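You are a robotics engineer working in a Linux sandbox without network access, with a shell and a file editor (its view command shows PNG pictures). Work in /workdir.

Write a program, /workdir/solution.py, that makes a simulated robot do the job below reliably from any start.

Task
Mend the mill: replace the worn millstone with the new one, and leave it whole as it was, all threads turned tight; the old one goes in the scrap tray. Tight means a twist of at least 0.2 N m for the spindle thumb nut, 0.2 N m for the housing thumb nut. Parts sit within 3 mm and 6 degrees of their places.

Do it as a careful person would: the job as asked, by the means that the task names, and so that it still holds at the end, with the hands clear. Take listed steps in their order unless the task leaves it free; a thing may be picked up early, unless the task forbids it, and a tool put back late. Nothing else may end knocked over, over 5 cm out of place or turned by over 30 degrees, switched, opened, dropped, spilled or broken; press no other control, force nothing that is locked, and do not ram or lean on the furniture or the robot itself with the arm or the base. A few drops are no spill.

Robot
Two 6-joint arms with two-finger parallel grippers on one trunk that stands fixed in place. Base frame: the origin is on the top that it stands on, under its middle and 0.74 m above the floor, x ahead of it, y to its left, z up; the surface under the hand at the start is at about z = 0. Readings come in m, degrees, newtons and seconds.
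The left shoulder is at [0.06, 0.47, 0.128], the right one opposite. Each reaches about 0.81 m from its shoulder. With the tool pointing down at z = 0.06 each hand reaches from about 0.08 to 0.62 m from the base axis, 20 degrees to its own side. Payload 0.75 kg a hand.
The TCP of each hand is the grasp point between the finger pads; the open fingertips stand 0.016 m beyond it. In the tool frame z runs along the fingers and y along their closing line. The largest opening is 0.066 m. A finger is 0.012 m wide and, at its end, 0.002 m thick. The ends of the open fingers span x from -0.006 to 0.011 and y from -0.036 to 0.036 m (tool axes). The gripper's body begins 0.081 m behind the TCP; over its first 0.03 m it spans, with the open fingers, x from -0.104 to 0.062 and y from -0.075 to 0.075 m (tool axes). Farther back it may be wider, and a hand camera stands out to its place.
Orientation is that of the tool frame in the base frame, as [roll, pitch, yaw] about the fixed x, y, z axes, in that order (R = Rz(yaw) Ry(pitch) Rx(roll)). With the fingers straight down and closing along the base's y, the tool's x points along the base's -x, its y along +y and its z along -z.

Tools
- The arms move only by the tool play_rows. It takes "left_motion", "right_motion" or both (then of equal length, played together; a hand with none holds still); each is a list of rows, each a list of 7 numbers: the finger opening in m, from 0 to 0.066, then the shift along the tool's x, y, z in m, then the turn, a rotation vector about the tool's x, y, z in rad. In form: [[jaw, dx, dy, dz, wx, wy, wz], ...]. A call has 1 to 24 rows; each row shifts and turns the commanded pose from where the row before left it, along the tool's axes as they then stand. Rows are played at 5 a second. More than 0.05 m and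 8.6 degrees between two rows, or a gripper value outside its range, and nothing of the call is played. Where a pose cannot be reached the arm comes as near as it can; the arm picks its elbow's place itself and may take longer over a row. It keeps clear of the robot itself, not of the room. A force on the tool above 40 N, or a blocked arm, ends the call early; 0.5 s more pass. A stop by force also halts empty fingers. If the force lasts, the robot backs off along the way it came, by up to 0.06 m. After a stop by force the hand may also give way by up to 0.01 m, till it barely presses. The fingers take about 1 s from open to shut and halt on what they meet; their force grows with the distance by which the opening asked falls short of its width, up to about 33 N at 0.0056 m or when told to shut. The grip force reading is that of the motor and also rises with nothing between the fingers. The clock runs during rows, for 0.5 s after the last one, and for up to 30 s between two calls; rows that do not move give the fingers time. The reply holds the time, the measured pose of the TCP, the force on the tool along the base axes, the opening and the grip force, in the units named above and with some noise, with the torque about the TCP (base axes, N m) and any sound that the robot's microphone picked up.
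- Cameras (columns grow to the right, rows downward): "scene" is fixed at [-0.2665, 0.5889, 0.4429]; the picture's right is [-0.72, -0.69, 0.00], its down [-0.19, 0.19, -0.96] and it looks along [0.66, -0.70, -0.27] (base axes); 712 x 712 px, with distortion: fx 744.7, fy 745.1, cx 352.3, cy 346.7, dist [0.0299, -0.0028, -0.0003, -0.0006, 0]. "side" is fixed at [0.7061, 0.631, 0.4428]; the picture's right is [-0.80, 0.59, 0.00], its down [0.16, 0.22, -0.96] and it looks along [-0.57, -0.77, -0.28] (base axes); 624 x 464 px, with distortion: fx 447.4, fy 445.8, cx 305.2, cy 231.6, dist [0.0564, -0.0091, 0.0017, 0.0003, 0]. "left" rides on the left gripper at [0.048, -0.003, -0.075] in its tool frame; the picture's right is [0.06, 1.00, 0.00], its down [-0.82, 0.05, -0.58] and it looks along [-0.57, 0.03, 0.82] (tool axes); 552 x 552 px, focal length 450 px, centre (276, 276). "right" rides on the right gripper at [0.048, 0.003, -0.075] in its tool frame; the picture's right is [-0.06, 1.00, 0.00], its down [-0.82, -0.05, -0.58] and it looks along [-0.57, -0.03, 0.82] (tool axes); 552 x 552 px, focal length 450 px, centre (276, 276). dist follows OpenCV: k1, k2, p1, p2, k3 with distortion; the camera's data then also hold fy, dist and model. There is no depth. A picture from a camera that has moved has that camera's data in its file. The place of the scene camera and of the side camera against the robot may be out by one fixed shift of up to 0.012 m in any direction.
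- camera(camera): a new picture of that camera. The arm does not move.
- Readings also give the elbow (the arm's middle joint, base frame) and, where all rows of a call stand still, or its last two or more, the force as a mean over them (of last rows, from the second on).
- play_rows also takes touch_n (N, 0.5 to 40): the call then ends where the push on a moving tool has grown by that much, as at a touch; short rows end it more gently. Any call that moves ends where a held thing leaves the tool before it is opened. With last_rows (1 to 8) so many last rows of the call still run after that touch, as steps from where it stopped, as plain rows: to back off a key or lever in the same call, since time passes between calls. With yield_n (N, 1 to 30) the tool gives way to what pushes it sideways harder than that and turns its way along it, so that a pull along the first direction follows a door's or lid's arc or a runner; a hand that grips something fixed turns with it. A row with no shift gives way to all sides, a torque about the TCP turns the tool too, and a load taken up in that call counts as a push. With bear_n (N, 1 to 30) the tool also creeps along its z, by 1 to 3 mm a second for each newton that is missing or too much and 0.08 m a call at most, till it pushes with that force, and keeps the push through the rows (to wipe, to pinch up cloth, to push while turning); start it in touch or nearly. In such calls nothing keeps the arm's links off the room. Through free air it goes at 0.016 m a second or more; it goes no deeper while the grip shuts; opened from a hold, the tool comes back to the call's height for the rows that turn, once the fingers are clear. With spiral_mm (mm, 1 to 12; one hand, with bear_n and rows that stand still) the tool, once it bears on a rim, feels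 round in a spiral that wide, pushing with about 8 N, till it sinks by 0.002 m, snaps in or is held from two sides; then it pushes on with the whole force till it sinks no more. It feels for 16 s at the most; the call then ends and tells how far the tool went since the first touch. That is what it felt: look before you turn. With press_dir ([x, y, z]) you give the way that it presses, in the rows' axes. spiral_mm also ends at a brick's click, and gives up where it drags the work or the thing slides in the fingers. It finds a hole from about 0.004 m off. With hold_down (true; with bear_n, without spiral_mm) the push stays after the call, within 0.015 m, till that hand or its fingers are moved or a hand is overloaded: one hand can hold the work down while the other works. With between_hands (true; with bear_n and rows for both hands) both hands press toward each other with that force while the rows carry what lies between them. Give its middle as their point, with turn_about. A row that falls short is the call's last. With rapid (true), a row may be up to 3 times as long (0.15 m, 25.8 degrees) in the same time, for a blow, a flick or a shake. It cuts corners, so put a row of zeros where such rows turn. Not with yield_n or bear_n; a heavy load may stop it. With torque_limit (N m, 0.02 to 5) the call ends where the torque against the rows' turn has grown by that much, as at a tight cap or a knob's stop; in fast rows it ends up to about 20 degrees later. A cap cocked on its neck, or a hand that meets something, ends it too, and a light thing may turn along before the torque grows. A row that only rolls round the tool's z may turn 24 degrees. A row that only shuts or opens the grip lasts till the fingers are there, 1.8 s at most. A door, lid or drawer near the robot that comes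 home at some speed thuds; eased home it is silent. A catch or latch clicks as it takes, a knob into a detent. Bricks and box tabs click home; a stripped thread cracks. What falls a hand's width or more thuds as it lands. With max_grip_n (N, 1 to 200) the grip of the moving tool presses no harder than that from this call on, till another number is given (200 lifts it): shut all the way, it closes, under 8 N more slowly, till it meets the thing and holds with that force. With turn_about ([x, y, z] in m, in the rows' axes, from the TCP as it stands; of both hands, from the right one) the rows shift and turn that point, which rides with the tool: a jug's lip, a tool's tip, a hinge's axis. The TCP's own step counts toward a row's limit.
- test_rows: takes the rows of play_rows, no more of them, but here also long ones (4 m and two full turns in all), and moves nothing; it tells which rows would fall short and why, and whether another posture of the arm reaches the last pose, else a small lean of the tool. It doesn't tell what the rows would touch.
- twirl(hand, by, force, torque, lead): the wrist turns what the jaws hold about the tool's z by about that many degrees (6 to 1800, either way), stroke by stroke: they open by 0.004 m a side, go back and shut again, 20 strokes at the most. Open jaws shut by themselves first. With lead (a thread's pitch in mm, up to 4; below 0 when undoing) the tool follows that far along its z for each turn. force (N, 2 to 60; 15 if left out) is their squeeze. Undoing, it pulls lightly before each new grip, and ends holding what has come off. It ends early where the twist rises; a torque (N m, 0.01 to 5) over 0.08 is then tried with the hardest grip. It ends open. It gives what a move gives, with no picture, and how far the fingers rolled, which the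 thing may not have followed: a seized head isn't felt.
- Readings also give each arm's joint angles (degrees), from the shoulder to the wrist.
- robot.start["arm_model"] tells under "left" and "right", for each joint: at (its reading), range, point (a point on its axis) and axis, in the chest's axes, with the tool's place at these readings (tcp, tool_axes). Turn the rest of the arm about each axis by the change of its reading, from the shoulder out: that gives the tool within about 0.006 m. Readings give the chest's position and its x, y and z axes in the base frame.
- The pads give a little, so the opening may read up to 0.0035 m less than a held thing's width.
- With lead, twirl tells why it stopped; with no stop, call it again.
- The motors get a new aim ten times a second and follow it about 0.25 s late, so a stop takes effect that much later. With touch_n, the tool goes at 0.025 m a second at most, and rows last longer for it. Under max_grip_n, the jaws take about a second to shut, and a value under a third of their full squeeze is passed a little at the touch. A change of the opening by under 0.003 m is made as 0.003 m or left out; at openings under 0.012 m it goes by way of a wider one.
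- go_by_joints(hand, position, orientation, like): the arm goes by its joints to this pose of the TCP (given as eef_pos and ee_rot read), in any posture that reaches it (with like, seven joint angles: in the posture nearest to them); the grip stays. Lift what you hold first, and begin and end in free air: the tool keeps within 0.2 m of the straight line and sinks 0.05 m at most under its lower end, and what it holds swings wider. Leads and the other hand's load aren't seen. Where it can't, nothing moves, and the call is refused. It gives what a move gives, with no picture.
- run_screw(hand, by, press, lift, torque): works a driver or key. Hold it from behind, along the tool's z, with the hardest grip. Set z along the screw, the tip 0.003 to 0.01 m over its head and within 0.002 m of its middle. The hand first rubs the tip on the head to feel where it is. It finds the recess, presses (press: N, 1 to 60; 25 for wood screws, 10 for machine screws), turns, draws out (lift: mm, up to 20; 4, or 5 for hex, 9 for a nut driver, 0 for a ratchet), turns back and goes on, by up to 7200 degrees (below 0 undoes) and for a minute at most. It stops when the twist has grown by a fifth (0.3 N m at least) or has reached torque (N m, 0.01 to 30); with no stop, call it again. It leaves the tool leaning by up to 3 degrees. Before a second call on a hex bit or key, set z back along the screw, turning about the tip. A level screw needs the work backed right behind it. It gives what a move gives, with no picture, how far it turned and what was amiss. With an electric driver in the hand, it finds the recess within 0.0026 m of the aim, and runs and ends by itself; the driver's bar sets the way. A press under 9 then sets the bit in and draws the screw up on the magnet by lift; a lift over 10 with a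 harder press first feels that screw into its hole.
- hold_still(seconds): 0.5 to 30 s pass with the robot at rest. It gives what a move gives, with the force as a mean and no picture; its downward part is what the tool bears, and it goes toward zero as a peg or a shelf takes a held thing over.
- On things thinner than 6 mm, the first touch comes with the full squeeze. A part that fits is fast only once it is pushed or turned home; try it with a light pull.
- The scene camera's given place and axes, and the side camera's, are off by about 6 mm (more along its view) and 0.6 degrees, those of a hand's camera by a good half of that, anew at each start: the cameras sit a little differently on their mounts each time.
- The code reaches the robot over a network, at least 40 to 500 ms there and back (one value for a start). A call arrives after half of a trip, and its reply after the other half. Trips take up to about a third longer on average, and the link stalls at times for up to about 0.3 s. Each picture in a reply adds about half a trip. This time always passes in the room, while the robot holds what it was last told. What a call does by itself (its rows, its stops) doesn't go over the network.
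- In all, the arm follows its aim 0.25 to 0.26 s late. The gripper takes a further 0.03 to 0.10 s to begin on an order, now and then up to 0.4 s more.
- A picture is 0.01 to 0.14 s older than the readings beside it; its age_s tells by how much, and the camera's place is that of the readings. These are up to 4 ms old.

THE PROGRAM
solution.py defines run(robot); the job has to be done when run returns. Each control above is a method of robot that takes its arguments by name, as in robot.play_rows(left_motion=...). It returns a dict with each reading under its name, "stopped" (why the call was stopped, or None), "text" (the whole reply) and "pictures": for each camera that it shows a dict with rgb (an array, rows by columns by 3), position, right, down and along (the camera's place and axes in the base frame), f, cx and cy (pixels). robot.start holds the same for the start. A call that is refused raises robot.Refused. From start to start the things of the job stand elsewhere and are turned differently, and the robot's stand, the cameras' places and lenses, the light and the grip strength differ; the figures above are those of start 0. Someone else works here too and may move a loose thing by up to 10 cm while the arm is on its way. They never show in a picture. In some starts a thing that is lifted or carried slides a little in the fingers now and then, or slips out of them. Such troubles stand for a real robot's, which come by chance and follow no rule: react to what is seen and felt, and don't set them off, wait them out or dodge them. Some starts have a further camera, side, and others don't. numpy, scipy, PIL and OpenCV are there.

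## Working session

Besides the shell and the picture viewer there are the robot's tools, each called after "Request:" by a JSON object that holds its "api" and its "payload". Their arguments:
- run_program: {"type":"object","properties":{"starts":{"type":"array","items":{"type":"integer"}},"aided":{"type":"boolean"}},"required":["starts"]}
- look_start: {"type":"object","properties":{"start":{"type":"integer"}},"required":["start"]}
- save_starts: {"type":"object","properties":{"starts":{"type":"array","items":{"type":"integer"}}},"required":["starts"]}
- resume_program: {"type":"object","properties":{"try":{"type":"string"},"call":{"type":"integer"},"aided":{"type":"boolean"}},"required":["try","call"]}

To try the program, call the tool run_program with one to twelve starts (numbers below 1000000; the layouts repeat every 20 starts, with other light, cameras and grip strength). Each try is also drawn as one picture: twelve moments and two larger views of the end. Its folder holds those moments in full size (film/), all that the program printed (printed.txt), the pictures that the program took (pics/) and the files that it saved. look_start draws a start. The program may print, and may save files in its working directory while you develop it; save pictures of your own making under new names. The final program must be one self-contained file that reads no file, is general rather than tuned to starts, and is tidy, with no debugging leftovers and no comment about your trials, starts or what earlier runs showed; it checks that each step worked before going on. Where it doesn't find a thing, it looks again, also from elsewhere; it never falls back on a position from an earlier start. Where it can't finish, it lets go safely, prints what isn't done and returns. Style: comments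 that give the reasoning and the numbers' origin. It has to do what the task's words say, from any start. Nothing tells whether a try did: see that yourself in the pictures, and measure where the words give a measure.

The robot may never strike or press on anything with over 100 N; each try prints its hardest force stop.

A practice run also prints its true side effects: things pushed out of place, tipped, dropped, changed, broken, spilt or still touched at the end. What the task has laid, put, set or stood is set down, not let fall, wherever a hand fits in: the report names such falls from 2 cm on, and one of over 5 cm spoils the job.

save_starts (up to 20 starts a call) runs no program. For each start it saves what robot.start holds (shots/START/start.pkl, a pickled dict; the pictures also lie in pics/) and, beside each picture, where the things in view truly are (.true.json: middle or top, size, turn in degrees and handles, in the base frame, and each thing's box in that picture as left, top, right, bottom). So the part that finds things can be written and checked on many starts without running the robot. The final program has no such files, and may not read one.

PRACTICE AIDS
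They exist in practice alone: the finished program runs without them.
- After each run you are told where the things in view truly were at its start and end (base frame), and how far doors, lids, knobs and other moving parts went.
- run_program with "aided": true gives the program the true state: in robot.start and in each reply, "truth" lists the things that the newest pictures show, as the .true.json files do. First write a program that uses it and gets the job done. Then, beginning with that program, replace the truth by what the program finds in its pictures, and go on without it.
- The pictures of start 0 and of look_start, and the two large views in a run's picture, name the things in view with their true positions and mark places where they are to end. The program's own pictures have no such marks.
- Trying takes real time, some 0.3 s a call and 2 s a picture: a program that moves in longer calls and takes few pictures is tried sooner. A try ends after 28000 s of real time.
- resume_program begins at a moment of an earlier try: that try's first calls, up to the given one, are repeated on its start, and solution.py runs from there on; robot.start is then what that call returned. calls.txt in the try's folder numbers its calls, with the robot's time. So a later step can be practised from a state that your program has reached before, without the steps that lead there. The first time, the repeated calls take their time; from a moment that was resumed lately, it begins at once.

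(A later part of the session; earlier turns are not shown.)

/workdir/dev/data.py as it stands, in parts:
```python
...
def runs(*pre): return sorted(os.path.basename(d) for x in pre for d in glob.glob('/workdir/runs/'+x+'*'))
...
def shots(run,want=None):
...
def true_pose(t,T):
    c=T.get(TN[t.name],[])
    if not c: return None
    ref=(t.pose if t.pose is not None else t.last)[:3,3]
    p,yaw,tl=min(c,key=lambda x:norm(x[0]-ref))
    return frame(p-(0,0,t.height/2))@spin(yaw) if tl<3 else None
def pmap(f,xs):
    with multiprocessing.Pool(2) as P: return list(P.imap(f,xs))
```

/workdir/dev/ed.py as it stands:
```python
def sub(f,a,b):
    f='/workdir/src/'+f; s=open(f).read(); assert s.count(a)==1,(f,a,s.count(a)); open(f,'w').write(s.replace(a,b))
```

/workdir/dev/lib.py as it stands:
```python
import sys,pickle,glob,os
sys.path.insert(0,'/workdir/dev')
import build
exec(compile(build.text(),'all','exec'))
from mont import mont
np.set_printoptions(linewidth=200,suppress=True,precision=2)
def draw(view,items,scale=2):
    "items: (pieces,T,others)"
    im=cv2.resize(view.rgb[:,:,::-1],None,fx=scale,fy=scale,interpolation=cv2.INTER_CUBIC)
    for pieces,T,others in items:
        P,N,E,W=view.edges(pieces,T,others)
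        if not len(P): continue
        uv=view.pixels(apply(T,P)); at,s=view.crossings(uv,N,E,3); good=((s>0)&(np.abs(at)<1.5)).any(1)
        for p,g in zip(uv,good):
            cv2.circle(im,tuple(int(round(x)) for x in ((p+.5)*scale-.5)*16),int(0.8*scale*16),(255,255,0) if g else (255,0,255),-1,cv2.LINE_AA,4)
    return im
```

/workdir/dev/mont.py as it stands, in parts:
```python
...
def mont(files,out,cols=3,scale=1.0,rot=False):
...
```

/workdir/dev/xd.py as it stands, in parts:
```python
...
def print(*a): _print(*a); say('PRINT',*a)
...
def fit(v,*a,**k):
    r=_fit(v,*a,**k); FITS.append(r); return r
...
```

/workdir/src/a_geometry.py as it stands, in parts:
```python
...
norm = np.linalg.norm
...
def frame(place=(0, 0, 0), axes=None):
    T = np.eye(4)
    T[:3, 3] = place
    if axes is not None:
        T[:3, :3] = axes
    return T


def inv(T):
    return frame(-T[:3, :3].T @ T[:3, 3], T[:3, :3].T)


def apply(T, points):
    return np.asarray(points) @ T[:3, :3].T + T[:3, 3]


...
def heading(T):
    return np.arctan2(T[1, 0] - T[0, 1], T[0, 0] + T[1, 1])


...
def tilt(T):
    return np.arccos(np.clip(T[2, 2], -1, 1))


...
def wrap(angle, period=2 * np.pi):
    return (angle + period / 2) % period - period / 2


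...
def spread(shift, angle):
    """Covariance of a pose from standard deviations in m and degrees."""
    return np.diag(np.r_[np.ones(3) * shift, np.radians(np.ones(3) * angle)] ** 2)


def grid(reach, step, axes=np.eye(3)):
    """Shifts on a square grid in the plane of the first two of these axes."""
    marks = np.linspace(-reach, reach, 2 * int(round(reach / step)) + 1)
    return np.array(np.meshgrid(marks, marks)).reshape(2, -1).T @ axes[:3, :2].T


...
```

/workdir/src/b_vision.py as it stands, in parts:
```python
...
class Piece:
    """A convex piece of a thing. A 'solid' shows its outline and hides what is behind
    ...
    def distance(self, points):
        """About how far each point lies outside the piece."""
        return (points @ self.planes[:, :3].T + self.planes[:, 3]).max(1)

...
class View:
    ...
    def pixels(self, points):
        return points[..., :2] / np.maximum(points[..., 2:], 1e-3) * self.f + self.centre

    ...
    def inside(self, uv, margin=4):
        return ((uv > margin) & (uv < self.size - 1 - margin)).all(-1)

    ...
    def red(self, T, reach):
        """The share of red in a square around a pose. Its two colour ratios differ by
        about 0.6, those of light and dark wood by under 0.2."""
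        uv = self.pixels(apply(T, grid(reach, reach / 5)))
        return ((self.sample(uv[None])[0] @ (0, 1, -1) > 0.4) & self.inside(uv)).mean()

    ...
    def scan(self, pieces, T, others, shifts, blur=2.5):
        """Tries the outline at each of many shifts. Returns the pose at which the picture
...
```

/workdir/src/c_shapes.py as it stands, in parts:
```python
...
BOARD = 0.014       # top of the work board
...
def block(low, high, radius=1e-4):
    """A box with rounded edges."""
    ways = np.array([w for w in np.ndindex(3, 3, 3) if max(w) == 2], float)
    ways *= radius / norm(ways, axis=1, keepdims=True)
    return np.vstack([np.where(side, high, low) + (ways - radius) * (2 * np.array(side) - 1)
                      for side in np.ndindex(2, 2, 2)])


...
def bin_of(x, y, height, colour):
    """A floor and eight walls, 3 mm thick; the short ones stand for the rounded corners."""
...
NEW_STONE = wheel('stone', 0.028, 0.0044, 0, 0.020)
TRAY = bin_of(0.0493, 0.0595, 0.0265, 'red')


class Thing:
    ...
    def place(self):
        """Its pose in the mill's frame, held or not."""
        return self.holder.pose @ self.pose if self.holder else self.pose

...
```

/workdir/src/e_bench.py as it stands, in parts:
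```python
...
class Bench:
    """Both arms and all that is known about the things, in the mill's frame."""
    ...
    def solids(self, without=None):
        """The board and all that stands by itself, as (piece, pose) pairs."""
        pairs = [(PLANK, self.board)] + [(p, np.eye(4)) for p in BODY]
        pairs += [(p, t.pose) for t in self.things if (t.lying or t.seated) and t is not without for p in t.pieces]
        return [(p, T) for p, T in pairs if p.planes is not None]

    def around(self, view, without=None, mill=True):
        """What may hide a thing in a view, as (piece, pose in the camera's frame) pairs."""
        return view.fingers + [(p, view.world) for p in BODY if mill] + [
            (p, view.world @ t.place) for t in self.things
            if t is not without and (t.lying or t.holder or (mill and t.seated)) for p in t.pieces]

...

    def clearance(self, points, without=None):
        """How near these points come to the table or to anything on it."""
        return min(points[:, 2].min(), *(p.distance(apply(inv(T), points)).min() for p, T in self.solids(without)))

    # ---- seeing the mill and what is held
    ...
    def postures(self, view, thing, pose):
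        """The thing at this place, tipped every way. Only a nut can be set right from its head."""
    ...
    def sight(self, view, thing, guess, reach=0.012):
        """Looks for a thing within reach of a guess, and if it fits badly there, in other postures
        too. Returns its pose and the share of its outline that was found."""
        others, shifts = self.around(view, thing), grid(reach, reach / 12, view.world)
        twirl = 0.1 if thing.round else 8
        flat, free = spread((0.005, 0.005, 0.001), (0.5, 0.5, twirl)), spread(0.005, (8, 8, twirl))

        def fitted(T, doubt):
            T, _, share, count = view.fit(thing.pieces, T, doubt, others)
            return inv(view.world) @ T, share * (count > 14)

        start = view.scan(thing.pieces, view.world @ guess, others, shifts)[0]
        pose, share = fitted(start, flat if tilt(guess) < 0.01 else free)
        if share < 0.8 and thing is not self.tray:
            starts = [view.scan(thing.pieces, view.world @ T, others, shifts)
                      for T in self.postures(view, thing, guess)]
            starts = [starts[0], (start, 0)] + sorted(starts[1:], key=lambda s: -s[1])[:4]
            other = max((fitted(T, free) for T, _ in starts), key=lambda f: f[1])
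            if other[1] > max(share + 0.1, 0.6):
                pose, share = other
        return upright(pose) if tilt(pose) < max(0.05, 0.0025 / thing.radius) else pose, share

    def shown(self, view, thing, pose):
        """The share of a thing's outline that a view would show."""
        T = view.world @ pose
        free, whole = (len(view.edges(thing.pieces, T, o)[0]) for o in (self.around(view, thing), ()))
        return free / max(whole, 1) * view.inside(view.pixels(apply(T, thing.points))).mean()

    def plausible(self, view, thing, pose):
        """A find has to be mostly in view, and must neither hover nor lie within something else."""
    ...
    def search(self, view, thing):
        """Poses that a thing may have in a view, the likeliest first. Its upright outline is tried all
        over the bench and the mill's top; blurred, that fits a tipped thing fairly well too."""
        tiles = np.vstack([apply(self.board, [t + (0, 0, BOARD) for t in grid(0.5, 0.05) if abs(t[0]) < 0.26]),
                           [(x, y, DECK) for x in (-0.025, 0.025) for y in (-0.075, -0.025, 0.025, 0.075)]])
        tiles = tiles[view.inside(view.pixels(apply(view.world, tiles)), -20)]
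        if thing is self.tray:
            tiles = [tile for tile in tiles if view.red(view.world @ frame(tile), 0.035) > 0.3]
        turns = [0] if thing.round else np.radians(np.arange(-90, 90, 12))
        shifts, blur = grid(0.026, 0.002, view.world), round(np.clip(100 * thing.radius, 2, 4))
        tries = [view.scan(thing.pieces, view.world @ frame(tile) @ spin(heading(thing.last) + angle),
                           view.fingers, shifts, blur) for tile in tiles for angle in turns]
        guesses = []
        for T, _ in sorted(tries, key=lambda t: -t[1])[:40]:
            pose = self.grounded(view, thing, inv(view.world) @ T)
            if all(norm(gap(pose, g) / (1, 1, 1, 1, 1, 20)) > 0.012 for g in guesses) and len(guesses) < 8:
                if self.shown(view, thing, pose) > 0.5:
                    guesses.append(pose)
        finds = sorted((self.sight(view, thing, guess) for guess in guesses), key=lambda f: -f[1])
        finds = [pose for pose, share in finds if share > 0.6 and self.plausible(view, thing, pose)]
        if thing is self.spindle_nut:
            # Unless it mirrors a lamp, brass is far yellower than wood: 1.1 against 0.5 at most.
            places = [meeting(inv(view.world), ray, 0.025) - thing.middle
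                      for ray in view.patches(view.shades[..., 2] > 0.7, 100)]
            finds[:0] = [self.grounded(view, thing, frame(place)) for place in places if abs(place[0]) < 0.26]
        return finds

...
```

Request:
{"api": "run_program", "payload": {"starts": [72,73], "aided": true}}

```text
start 72: the program ran to its end; ended at 265 s after 112 calls; force stops 0; side effects: none; picture: runs/015_start72/film.png
truly, at the start (base frame, m): new millstone middle [0.184, 0.246, 0.024], turned -35.0 degrees; stone housing middle [0.315, 0.065, 0.13], turned -90.0 degrees; mill funnel middle [0.315, 0.065, 0.185], turned -90.0 degrees; spindle thumb nut middle [0.315, 0.065, 0.132], turned -90.0 degrees; housing thumb nut middle [0.315, 0.141, 0.115], turned -90.0 degrees; housing thumb nut middle [0.315, -0.011, 0.115], turned -90.0 degrees; scrap tray top [0.385, -0.165, 0.018], turned -90.0 degrees; flour mill base middle [0.304, 0.065, 0.075], turned -90.0 degrees; mill work board middle [0.325, 0.065, 0.007], turned -90.0 degrees; scrap tray middle [0.385, -0.165, 0.028], turned -90.0 degrees
truly, at the end (base frame, m): new millstone middle [0.184, 0.246, 0.024], turned -35.0 degrees; stone housing middle [0.313, 0.066, 0.13], turned -89.0 degrees; mill funnel middle [0.411, 0.447, 0.05], turned -11.0 degrees; spindle thumb nut middle [0.313, 0.066, 0.132], turned -89.0 degrees; housing thumb nut middle [0.277, 0.455, 0.024], turned -49.0 degrees; housing thumb nut middle [0.315, -0.01, 0.115], turned -89.0 degrees; worn millstone middle [0.313, 0.066, 0.113], turned -89.0 degrees; scrap tray top [0.385, -0.165, 0.018], turned -90.0 degrees; scrap tray middle [0.385, -0.165, 0.028], turned -90.0 degrees; flour mill base middle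 [0.302, 0.066, 0.075], turned -89.0 degrees; mill work board middle [0.325, 0.065, 0.007], turned -90.0 degrees
The mill is mended.

start 73: the program ran to its end; ended at 883 s after 436 calls; force stops 0; side effects: none; picture: runs/015_start73/film.png
truly, at the start (base frame, m): new millstone middle [0.216, 0.241, 0.024], turned -128.0 degrees; stone housing middle [0.315, -0.035, 0.13], turned -90.0 degrees; mill funnel middle [0.315, -0.035, 0.185], turned -90.0 degrees; spindle thumb nut middle [0.315, -0.035, 0.132], turned -90.0 degrees; housing thumb nut middle [0.315, 0.041, 0.115], turned -90.0 degrees; housing thumb nut middle [0.315, -0.111, 0.115], turned -90.0 degrees; scrap tray top [0.385, -0.265, 0.018], turned -90.0 degrees; scrap tray middle [0.385, -0.265, 0.028], turned -90.0 degrees
truly, at the end (base frame, m): new millstone middle [0.216, 0.241, 0.024], turned -128.0 degrees; stone housing middle [0.315, -0.035, 0.13], turned -90.0 degrees; mill funnel middle [0.284, -0.416, 0.05], turned -114.0 degrees; spindle thumb nut middle [0.315, -0.035, 0.132], turned -90.0 degrees; housing thumb nut middle [0.443, 0.355, 0.024], turned -61.0 degrees; housing thumb nut middle [0.315, -0.111, 0.115], turned -90.0 degrees; worn millstone middle [0.315, -0.035, 0.113], turned -90.0 degrees; scrap tray top [0.385, -0.265, 0.018], turned -90.0 degrees; scrap tray middle [0.385, -0.265, 0.028], turned -90.0 degrees; flour mill base middle [0.303, -0.035, 0.075], turned -90.0 degrees
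Trouble: the scrap tray cannot be found.
The mill is mended.
```

```bash
cd /workdir/runs && grep -h SPIRAL 015_start7*/log.txt | cut -c1-620; grep "search scrap\|sight scrap" 015_start73/log.txt | cut -c1-150 | head -12;  grep "search scrap\|sight scrap" 015_start72/log.txt | cut -c1-150 | head -5; grep -c "search scrap" 015_start73/log.txt
```

```text
[42 94s r178] SPIRAL funnel left 2.5 5 8 from [-1.7 -3.2  0.9] to [ 3.4 -9.7 -3.3] [ 4.  -9.5 -2.7] seen [ 6.6 -5.1  1.2] slid [ 2.1  5.1 -4.5 -4.9  2.2  0.3] 16s [5.0, -8.3, 9.5] left joints allow a turn about the tool's z of: [180.0, -160.0] / the left tool went since the first touch: [0.0021, -0.004, -0.005] / stopped in row 2 (left hand): it sank and bears again, or is held from two sides; the commanded pose is now the measured one
[84 208s r446] SPIRAL left housing nut left 2.5 5 8 from [-0.4  0.6 -1.7] to [ 0.5  0.1 -9.1] [ 0.4  0.1 -9.1] seen [ 0.4 -0.3 -8.2] slid [ 0.   0.  -0.6 -0.2  0.  -0. ] 18s [13.3, -12.3, 5.6] left joints allow a turn about the tool's z of: [170.0, -170.0] / the left tool went since the first touch: [0.0, 0.0, -0.0007]
[93 221s r480] SPIRAL left housing nut left 2.5 3 12 from [ 0.7  1.6 -1.3] to [ 0.1  0.  -8.1] [ 0.1  0.  -8.1] seen [ 0.  -0.1 -8.3] slid [ 0.1  0.1  0.1 -0.2  0.4 -0.1] 3s [-0.3, -0.1, 1.4] left joints allow a turn about the tool's z of: [170.0, -170.0] / the left tool went since the first touch: [-0.0005, -0.0005, -0.0062] / stopped in row 2 (left hand): it sank and bears again, or is held from two sides; the commanded pose is now the measured one
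[102 246s r553] SPIRAL left housing nut left 4 5 12 from [ 0.5  4.4 -0.5] to [ 0.1 -0.2 -8.5] [ 0.1 -0.2 -8.5] seen [ 0.2 -0.3 -8.1] slid [-0.1  0.  -0.2  0.2 -0.2 -0. ] 16s [-2.2, 3.3, -1.4] left joints allow a turn about the tool's z of: [170.0, -170.0] / the left tool went since the first touch: [-0.0007, -0.0043, -0.008] / stopped in row 2 (left hand): it sank and bears again, or is held from two sides; the commanded pose is now the measured one
[363 714s r993] SPIRAL funnel right 2.5 5 8 from [ 1.8 -0.4 -0.6] to [ -0.3  -4.9 -13.2] [ -0.3  -4.9 -13.2] seen [-0.1 -0.5 -8.7] slid [-3.   3.4 -4.2 -3.7 -0.6  1.1] 18s [1.3, -0.8, 4.1] right joints allow a turn about the tool's z of: [150.0, -190.0] / the right tool went since the first touch: [-0.0014, -0.0052, -0.0025]
[409 827s r1249] SPIRAL left housing nut left 2.5 5 8 from [3.  0.7 0.1] to [ 0.2  0.2 -7.5] [ 0.2  0.2 -7.5] seen [ 0.   0.2 -7.3] slid [-0.   0.2 -0.2 -0.3  0.5  0. ] 8s [0.5, -2.2, 2.6] left joints allow a turn about the tool's z of: [170.0, -170.0] / the left tool went since the first touch: [-0.0031, 0.0004, -0.008] / stopped in row 2 (left hand): it sank and bears again, or is held from two sides; the commanded pose is now the measured one
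[418 847s r1302] SPIRAL left housing nut left 2.5 3 12 from [-0.1 -2.5  0.4] to [ 0.  -0.1 -7.5] [ 0.  -0.1 -7.5] seen [-0.2  0.2 -7.2] slid [ 0.2  0.1 -0.2 -0.1  0.4 -0. ] 10s [1.6, -2.6, 3.9] left joints allow a turn about the tool's z of: [170.0, -170.0] / the left tool went since the first touch: [-0.0001, 0.0031, -0.008] / stopped in row 2 (left hand): it sank and bears again, or is held from two sides; the commanded pose is now the measured one
[427 863s r1340] SPIRAL left housing nut left 4 5 12 from [-1.6  3.5  0.9] to [-0.1  0.2 -7. ] [-0.1  0.2 -7. ] seen [-0.2  0.2 -7.2] slid [-0.   0.1 -0.1 -0.2 -0.   0. ] 5s [1.4, -1.9, 3.3] left joints allow a turn about the tool's z of: [170.0, -170.0] / the left tool went since the first touch: [0.0015, -0.0029, -0.0081] / stopped in row 2 (left hand): it sank and bears again, or is held from two sides; the commanded pose is now the measured one
[14 39s r58] search scrap tray [([0.385, -0.265, 0.028], -90.0, 0)]
[16 42s r61] search scrap tray [([0.385, -0.265, 0.028], -90.0, 0)]
[19 47s r68] search scrap tray [([0.385, -0.265, 0.028], -90.0, 0)]
[21 50s r73] search scrap tray [([0.385, -0.265, 0.028], -90.0, 0)]
[23 55s r79] search scrap tray [([0.385, -0.265, 0.028], -90.0, 0)]
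[25 58s r84] search scrap tray [([0.385, -0.265, 0.028], -90.0, 0)]
[27 61s r87] search scrap tray [([0.385, -0.265, 0.028], -90.0, 0)]
[29 64s r93] search scrap tray [([0.385, -0.265, 0.028], -90.0, 0)]
[31 67s r97] search scrap tray [([0.385, -0.265, 0.028], -90.0, 0)]
[33 70s r101] search scrap tray [([0.385, -0.265, 0.028], -90.0, 0)]
[36 77s r109] search scrap tray [([0.385, -0.265, 0.028], -90.0, 0)]
[38 80s r112] search scrap tray [([0.385, -0.265, 0.028], -90.0, 0)]
[14 37s r57] search scrap tray [([0.385, -0.165, 0.028], -90.0, 0)]
[16 41s r61] search scrap tray [([0.385, -0.165, 0.028], -90.0, 0)]
[19 45s r67] search scrap tray [([0.385, -0.165, 0.028], -90.0, 0)]
[21 49s r73] search scrap tray [  72. -230.   13.    0.    0.] [  71. -230.   13.    0.    0.] [([0.385, -0.165, 0.028], -90.0, 0)]
[23 52s r77] sight scrap tray [  73.  -231.    11.2] -0.0 tilt 0 share 0.65 [([0.385, -0.165, 0.028], -90.0, 0)]
113
```

```bash
cd /workdir/dev && export OMP_NUM_THREADS=1 && sed -n '/    def sight(/,/    def overlook/p' src_v4/e_bench.py; cat > t34.py <<'E'
from data import *
ims=[]
for n,B,v,T in shots('015_start73',range(14,45)):
    t=B.tray; g=frame((0.07,-0.23,BOARD))
    if B.shown(v,t,g)<0.5: continue
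    P,sh=B.sight(v,t,g); print(n,np.round(P[:3,3]*1e3),round(sh,2),round(B.shown(v,t,P),2),round(v.red(v.world@P,0.043),2),len(B.search(v,t)))
    ims.append(draw(v,[(t.pieces,v.world@P,B.around(v,t))],1))
mont(ims[:3],'m.png',3,1)
E
python3 t34.py
```

```text
    def sight(self, view, thing, guess, reach=0.012):
        """Looks for a thing standing within reach of a guess. Returns its pose and how well it fits."""
        others = self.around(view.arm, thing) + [(p, view.world) for p in self.mill(thing)]
        T = view.scan(thing.pieces, view.world @ guess, others, grid(reach, 0.001, view.world))[0]
        doubt = spread((0.005, 0.005, 0.001), (0.5, 0.5, 8))
        T, _, share, count = view.fit(thing.pieces, T, doubt, others)
        T = inv(view.world) @ T
        return frame(T[:3, 3]) @ spin(heading(T)), share * (count > 20)

    def search(self, view, thing):
        """Looks for a thing all over the part of the bench that a picture shows."""
        tiles = apply(self.board, [tile for tile in grid(0.45, 0.05) if abs(tile[0]) < 0.21])
        tiles[:, 2] = [self.level(tile) for tile in tiles]
        tiles = tiles[view.inside(view.pixels(apply(view.world, tiles)), -20)]
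        if thing is self.tray:
            tiles = [tile for tile in tiles if view.red(view.world @ frame(tile), 0.035) > 0.3]
        turns = [0] if thing.round else np.radians(np.arange(-90, 90, 12))
        others, shifts = self.around(view.arm)[:2], grid(0.026, 0.002, view.world)
        tries = [view.scan(thing.pieces, view.world @ frame(tile) @ spin(heading(thing.last) + angle),
                           others, shifts) for tile in tiles for angle in turns]
        finds = []
        for T, _ in sorted(tries, key=lambda t: -t[1])[:8]:
            T = inv(view.world) @ T
            T[2, 3] = self.level(T[:3, 3])
            pose, share = self.sight(view, thing, T, 0.008)
            if share > 0.65 and self.plausible(view, thing, pose):
                finds.append((share, pose))
        if finds:
            thing.leave(max(finds, key=lambda f: f[0])[1])

    def plausible(self, view, thing, pose):
        """A find has to be mostly in view, and must not lie within something else."""
        T = view.world @ pose
        others = self.around(view.arm, thing) + [(p, view.world) for p in self.mill(thing)]
        shown, whole = (len(view.edges(thing.pieces, T, o)[0]) for o in (others, ()))
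        if shown < 0.5 * whole or view.inside(view.pixels(apply(T, thing.points))).mean() < 0.7:
            return False
        if thing is self.tray:
            return view.red(T, 0.043) > 0.35
        core = (thing.points + thing.points.mean(0)) / 2
        return self.clearance(apply(pose, core), thing) > -0.002

    def overlook(self, arm, place, angle=0., leans=(0, 0.2, -0.25, 0.4, 0.6)):
19 [  72. -230.   14.] 0.74 0.49 0.28 0
21 [  72. -231.   13.] 0.72 0.95 0.97 0
41 [  80. -233.   14.] 0.61 0.48 0.72 0
43 [  71. -230.   15.] 0.77 0.75 0.94 1
```

View /workdir/dev/m.png

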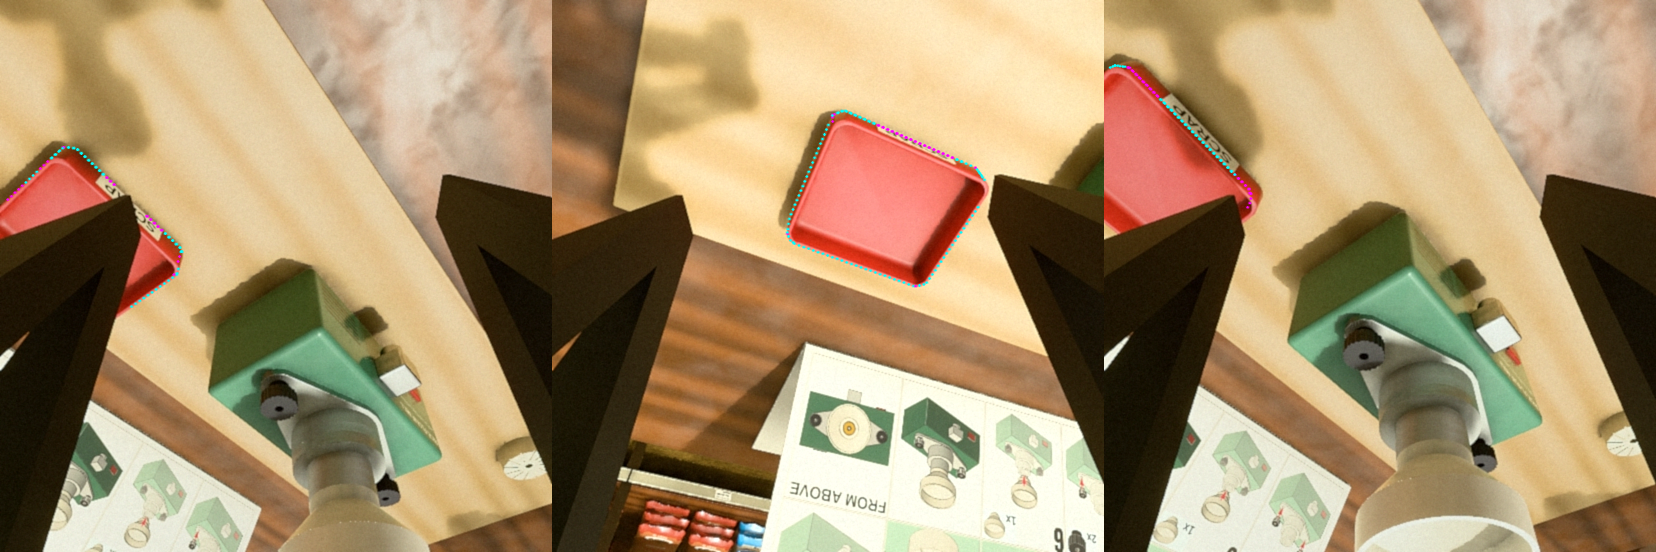

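```bash
cd /workdir/dev && export OMP_NUM_THREADS=1 && cat > t34.py <<'E'
from data import *
_s=Bench.sight
def s(B,v,t,g,*a):
    P,sh=_s(B,v,t,g,*a); print('  ',np.round(g[:3,3]*1e3),round(np.degrees(heading(g))),'->',np.round(P[:3,3]*1e3),round(np.degrees(heading(P))),round(sh,2),B.plausible(v,t,P)); return P,sh
Bench.sight=s
_g=Bench.grounded
def g(B,v,t,p):
    r=_g(B,v,t,p); print('g',np.round(p[:3,3]*1e3),round(np.degrees(heading(p))),np.round(r[:3,3]*1e3),round(B.shown(v,t,r),2)) if N.append(1) or len(N)<6 else 0; return r
N=[]; Bench.grounded=g
for n,B,v,T in shots('015_start73',[21]): print(B.tray.pose,heading(B.tray.last)); B.search(v,B.tray)
E
python3 t34.py
```

```text
None 0.0
g [  72. -230.   14.] 6 [  73. -230.   13.] 0.97
g [  74. -232.   14.] -6 [  75. -232.   13.] 0.97
g [  72. -232.   14.] -6 [  73. -232.   13.] 0.94
g [  74. -232.   14.] 6 [  75. -232.   13.] 1.0
g [  74. -226.   14.] -6 [  75. -225.   13.] 0.93
   [  73. -230.   13.] 6 -> [  75. -230.   12.] 0 0.56 True
   [  81. -234.   13.] -18 -> [  80. -233.   12.] -11 0.28 True
   [  81. -238.   13.] -90 -> [  86. -241.   13.] -90 0.43 True
   [  83. -225.   13.] -90 -> [  85. -221.   13.] -90 0.42 True
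   [  87. -242.   13.] -78 -> [  86. -241.   12.] -89 0.5 True
   [  77. -274.   13.] 6 -> [  73. -267.   12.] -3 0.2 True
   [  67. -238.   13.] -90 -> [  61. -241.   12.] -90 0.4 True
   [  63. -240.   13.] 78 -> [  71. -230.   13.] 75 0.18 True
```

```bash
cd /workdir/dev && export OMP_NUM_THREADS=1 && cat > e6.py <<'E'
from ed import sub
sub('c_shapes.py','''TRAY = bin_of(0.0493, 0.0595, 0.0265, 'red')
''','''LABEL = Piece(block((-0.0505, -0.03, 0), (-0.0493, 0.03, 0.024)), 'wood', 'screen')
TRAY = bin_of(0.0493, 0.0595, 0.0265, 'red') + [LABEL]
''')
sub('e_bench.py','''        start = view.scan(thing.pieces, view.world @ guess, others, shifts)[0]
        pose, share = fitted(start, flat if tilt(guess) < 0.01 else free)
        if share < 0.8 and thing is not self.tray:
            starts = [view.scan(thing.pieces, view.world @ T, others, shifts)
                      for T in self.postures(view, thing, guess)]
            starts = [starts[0], (start, 0)] + sorted(starts[1:], key=lambda s: -s[1])[:4]
''','''        pose = guess
        for _ in range(1 if thing.round else 2):    # the first round finds the heading
            start = view.scan(thing.pieces, view.world @ pose, others, shifts)[0]
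            pose, share = fitted(start, flat if tilt(guess) < 0.01 else free)
        if share < 0.8 and thing is not self.tray:
            starts = [view.scan(thing.pieces, view.world @ T, others, shifts)
                      for T in self.postures(view, thing, guess)]
            starts = [starts[0], (start, 0)] + sorted(starts[1:], key=lambda s: -s[1])[:4]
''')
E
python3 e6.py; cat > t23.py <<'E'
"search for every lying thing in recorded pictures from above with empty hands. usage: t23.py lastcall names runs"
from data import *
def one(run):
    out=[]
    for n,B,v,T in shots(run,range(SEARCH)):
        if v.arm.held or v.arm.pose[2,3]<0.19 or not v.arm.sees_mill: continue
        for t in B.things:
            if t.holder or t.seated or (NAMES and not any(x in t.name for x in NAMES)): continue
            g=true_pose(t,T)
            if t is B.tray: g=frame((0.07,-0.23,BOARD))
            if g is not None and 'housing nut' in t.name and t.pose is not None and norm((g-t.pose)[:3,3])>0.03: g=None
            if g is None and t.pose is not None: g=t.pose
            if g is not None and g[2,3]>0.03: continue
            vis=0 if g is None else B.shown(v,t,g)*(norm((v.world@g)[:3,3])<0.42)
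            keep=t.pose,t.last; t.pose=None; t.last=np.eye(4); t0=time.time(); F=B.search(v,t); dt=time.time()-t0
            E=[999 if g is None else round(norm((P-g)[:3,3])*1e3+(0 if t.round else abs(np.degrees(wrap(heading(P)-heading(g),np.pi))))) for P in F[:3]]
            out.append((run,n,t.name,E,vis,dt,B.sight(v,t,F[0])[1] if F else 0)); t.pose,t.last=keep
    return out
if __name__=='__main__':
    SEARCH=int(sys.argv[1]); NAMES=[x for x in sys.argv[2].split(',') if x]
    R=sum(pmap(one,[r for r in runs(*sys.argv[3:]) if r[-2:] not in('55','65','63')]),[]); pickle.dump(R,open('t23.pkl','wb'))
    for nm in sorted({r[2] for r in R}):
        S=[r for r in R if r[2]==nm]; V=[r for r in S if r[4]>0.85]; nn=lambda r:f'{r[0][1:3]}_{r[0][9:]}:{r[1]}'
        print(nm,len(S),'visible',len(V),'shares',np.percentile([r[6] for r in V if r[3]],[0,10,50]) if V else '','missed',[nn(r) for r in V if not any(e<15 for e in r[3])][:10],'views with false',sum(any(e>20 for e in r[3]) for r in S),[(nn(r),r[3]) for r in S if any(e>20 for e in r[3])][:6],'time',round(max(r[5] for r in S),1))
E
time timeout 578 python3 t23.py 24 tray,new 015 014 012
```

```text
new stone 183 visible 20 shares [0.81 0.88 0.97] missed [] views with false 71 [('12_54:13', [297, 383]), ('12_54:20', [466, 468, 468]), ('12_56:4', [468, 855]), ('12_56:8', [2, 494, 473]), ('12_56:13', [269]), ('12_56:17', [575, 630, 603])] time 6.8
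scrap tray 183 visible 18 shares [0.91 0.93 0.96] missed [] views with false 2 [('12_54:15', [2, 2, 114]), ('14_109:15', [2, 15, 114])] time 2.9
real	8m52.727s
user	16m36.440s
sys	0m2.455s
```

```bash
cd /workdir/dev && export OMP_NUM_THREADS=1 && cat > t35.py <<'E'
"draws false finds. usage: t35.py name run:call ..."
from data import *
def one(arg):
    run,n=arg.split(':'); out=[]
    for n,B,v,T in shots(run,[int(n)]):
        t=[t for t in B.things if t.name.startswith(sys.argv[1])][0]; g=true_pose(t,T); t.pose=None; t.last=np.eye(4)
        for P in B.search(v,t)[:3]:
            if g is not None and norm((P-g)[:3,3])<0.02: continue
            X,_,sh,c=v.fit(t.pieces,v.world@P,spread(0.001,0.5),B.around(v,t),reaches=(3,))
            print(arg,np.round(P[:3,3]*1e3),'tilt',round(np.degrees(tilt(P))),'share',round(sh,2),c,'dist',round(norm(X[:3,3]),2))
            im=draw(v,[(t.pieces,v.world@P,B.around(v,t))],2); u=np.clip((v.pixels(apply(v.world@P,t.middle))*2).astype(int),110,994)
            out.append(im[u[1]-110:u[1]+110,u[0]-110:u[0]+110])
    return out
if __name__=='__main__':
    mont(sum(pmap(one,sys.argv[2:]),[])[:12],'m.png',6,1)
E
timeout 500 python3 t35.py new 012_start54:13 012_start54:20 012_start56:4 012_start56:8 012_start56:13 012_start56:17
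```

```text
012_start54:20 [ 193. -222.   22.] tilt 54 share 0.73 19 dist 0.49
012_start54:20 [ 117. -263.   37.] tilt 58 share 0.54 15 dist 0.46
012_start54:20 [ 117. -263.   37.] tilt 58 share 0.54 15 dist 0.46
012_start56:8 [ 209. -130.   22.] tilt 54 share 0.62 24 dist 0.62
012_start56:8 [ 206. -106.   24.] tilt 54 share 0.61 25 dist 0.6
012_start56:17 [ 120. -259.   37.] tilt 57 share 0.46 18 dist 0.35
012_start56:17 [ 249. -264.   26.] tilt 93 share 0.62 28 dist 0.43
012_start56:17 [ 120. -288.   38.] tilt 56 share 0.45 18 dist 0.34
012_start54:13 [190.   8.  22.] tilt 46 share 0.67 24 dist 0.44
012_start54:13 [ 22. 545.   6.] tilt 20 share 0.7 16 dist 0.79
012_start56:4 [ 198. -106.   23.] tilt 44 share 0.76 22 dist 0.51
012_start56:4 [ 114. -548.    4.] tilt 15 share 0.75 18 dist 0.82
012_start56:13 [ 21. 549.   7.] tilt 20 share 0.83 19 dist 0.79
```

View /workdir/dev/m.png

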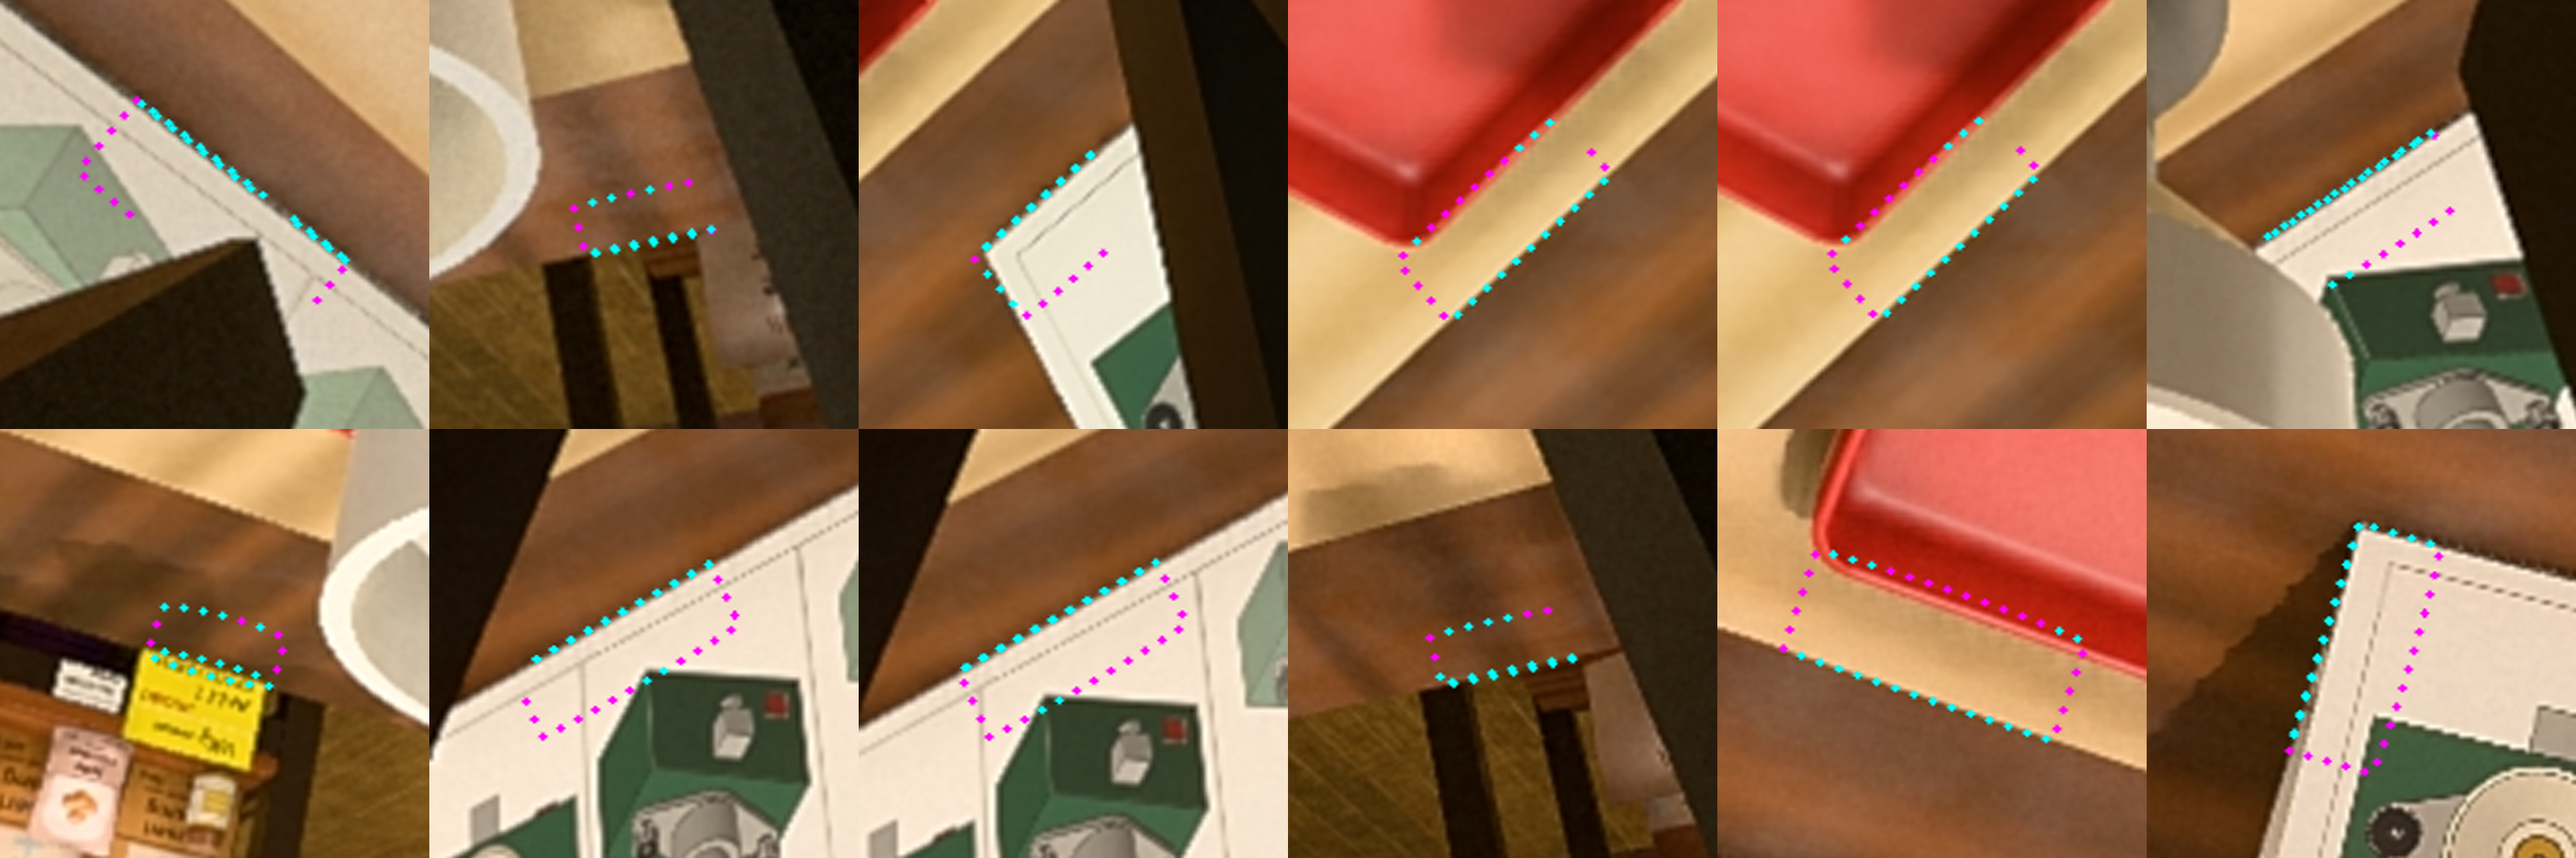

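```bash
cd /workdir/dev && export OMP_NUM_THREADS=1 && cat > e7.py <<'E'
from ed import sub
sub('e_bench.py','''    def clearance(self, points, without=None):
        """How near these points come to the table or to anything on it."""
        return min(points[:, 2].min(), *(p.distance(apply(inv(T), points)).min() for p, T in self.solids(without)))
''','''    def distances(self, points, without=None):
        """How near each of these points comes to the table or to anything on it."""
        return np.min([points[:, 2]] + [p.distance(apply(inv(T), points)) for p, T in self.solids(without)], 0)

    def clearance(self, points, without=None):
        return self.distances(points, without).min()
''')
sub('e_bench.py','''    def sight(self, view, thing, guess, reach=0.012):''','''    def steady(self, thing, pose):
        """True if a thing that is tipped like this is borne on both sides of its middle."""
        points = apply(pose, thing.points)
        gaps = self.distances(points, thing)
        borne = (points[gaps < max(gaps.min(), 0) + 0.004] - apply(pose, thing.middle))[:, :2] @ pose[:2, 2]
        return abs(pose[2, 2]) > 0.98 or max(borne.min(), -borne.max()) < 0.003

    def sight(self, view, thing, guess, reach=0.012):''')
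sub('e_bench.py','''            return inv(view.world) @ T, share * (count > 14)
''','''            T = inv(view.world) @ T
            return T, share * (count > 14 and self.steady(thing, T))
''')
sub('e_bench.py','''        tiles = np.vstack([apply(self.board, [t + (0, 0, BOARD) for t in grid(0.5, 0.05) if abs(t[0]) < 0.26]),
''','''        tiles = np.vstack([apply(self.board, [t + (0, 0, BOARD) for t in grid(0.5, 0.05) if -0.26 < t[0] < 0.21]),
''')
sub('e_bench.py','''        tiles = tiles[view.inside(view.pixels(apply(view.world, tiles)), -20)]
''','''        seen = apply(view.world, tiles)
        tiles = tiles[view.inside(view.pixels(seen), -20) & (norm(seen, axis=1) < 0.5)]
''')
sub('e_bench.py',"for place in places if abs(place[0]) < 0.26]","for place in places if -0.28 < place[0] < 0.22]")
E
python3 e7.py; time timeout 578 python3 t23.py 24 new 015 014
```

```text
new stone 110 visible 11 shares [0.81 0.94 0.97] missed [] views with false 21 [('14_100:13', [1, 29]), ('14_100:20', [478]), ('14_101:17', [487, 511, 457]), ('14_108:17', [617]), ('14_108:19', [500]), ('14_109:20', [234])] time 5.7
real	3m41.522s
user	7m14.639s
sys	0m1.203s
```

```bash
cd /workdir/dev && export OMP_NUM_THREADS=1 && timeout 500 python3 t35.py new 014_start100:13 014_start100:20 014_start101:17 014_start108:17 014_start108:19 014_start109:20 && python3 -c "
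import cv2; im=cv2.imread('m.png'); cv2.imwrite('m.png',cv2.resize(im,None,fx=0.45,fy=0.45,interpolation=cv2.INTER_AREA))"
```

```text
014_start100:20 [ 130. -271.   23.] tilt 58 share 0.8 20 dist 0.48
014_start108:17 [ 218. -256.   30.] tilt 97 share 0.63 29 dist 0.41
014_start109:20 [-53. -54. 127.] tilt 87 share 0.71 47 dist 0.24
014_start100:13 [-134.  116.   41.] tilt 83 share 0.78 45 dist 0.4
014_start101:17 [ 122. -227.   37.] tilt 58 share 0.68 26 dist 0.36
014_start101:17 [ 130. -252.   24.] tilt 58 share 0.69 35 dist 0.37
014_start101:17 [ 130. -187.   23.] tilt 58 share 0.73 35 dist 0.39
014_start108:19 [ 124. -172.   39.] tilt 63 share 0.61 28 dist 0.36
```

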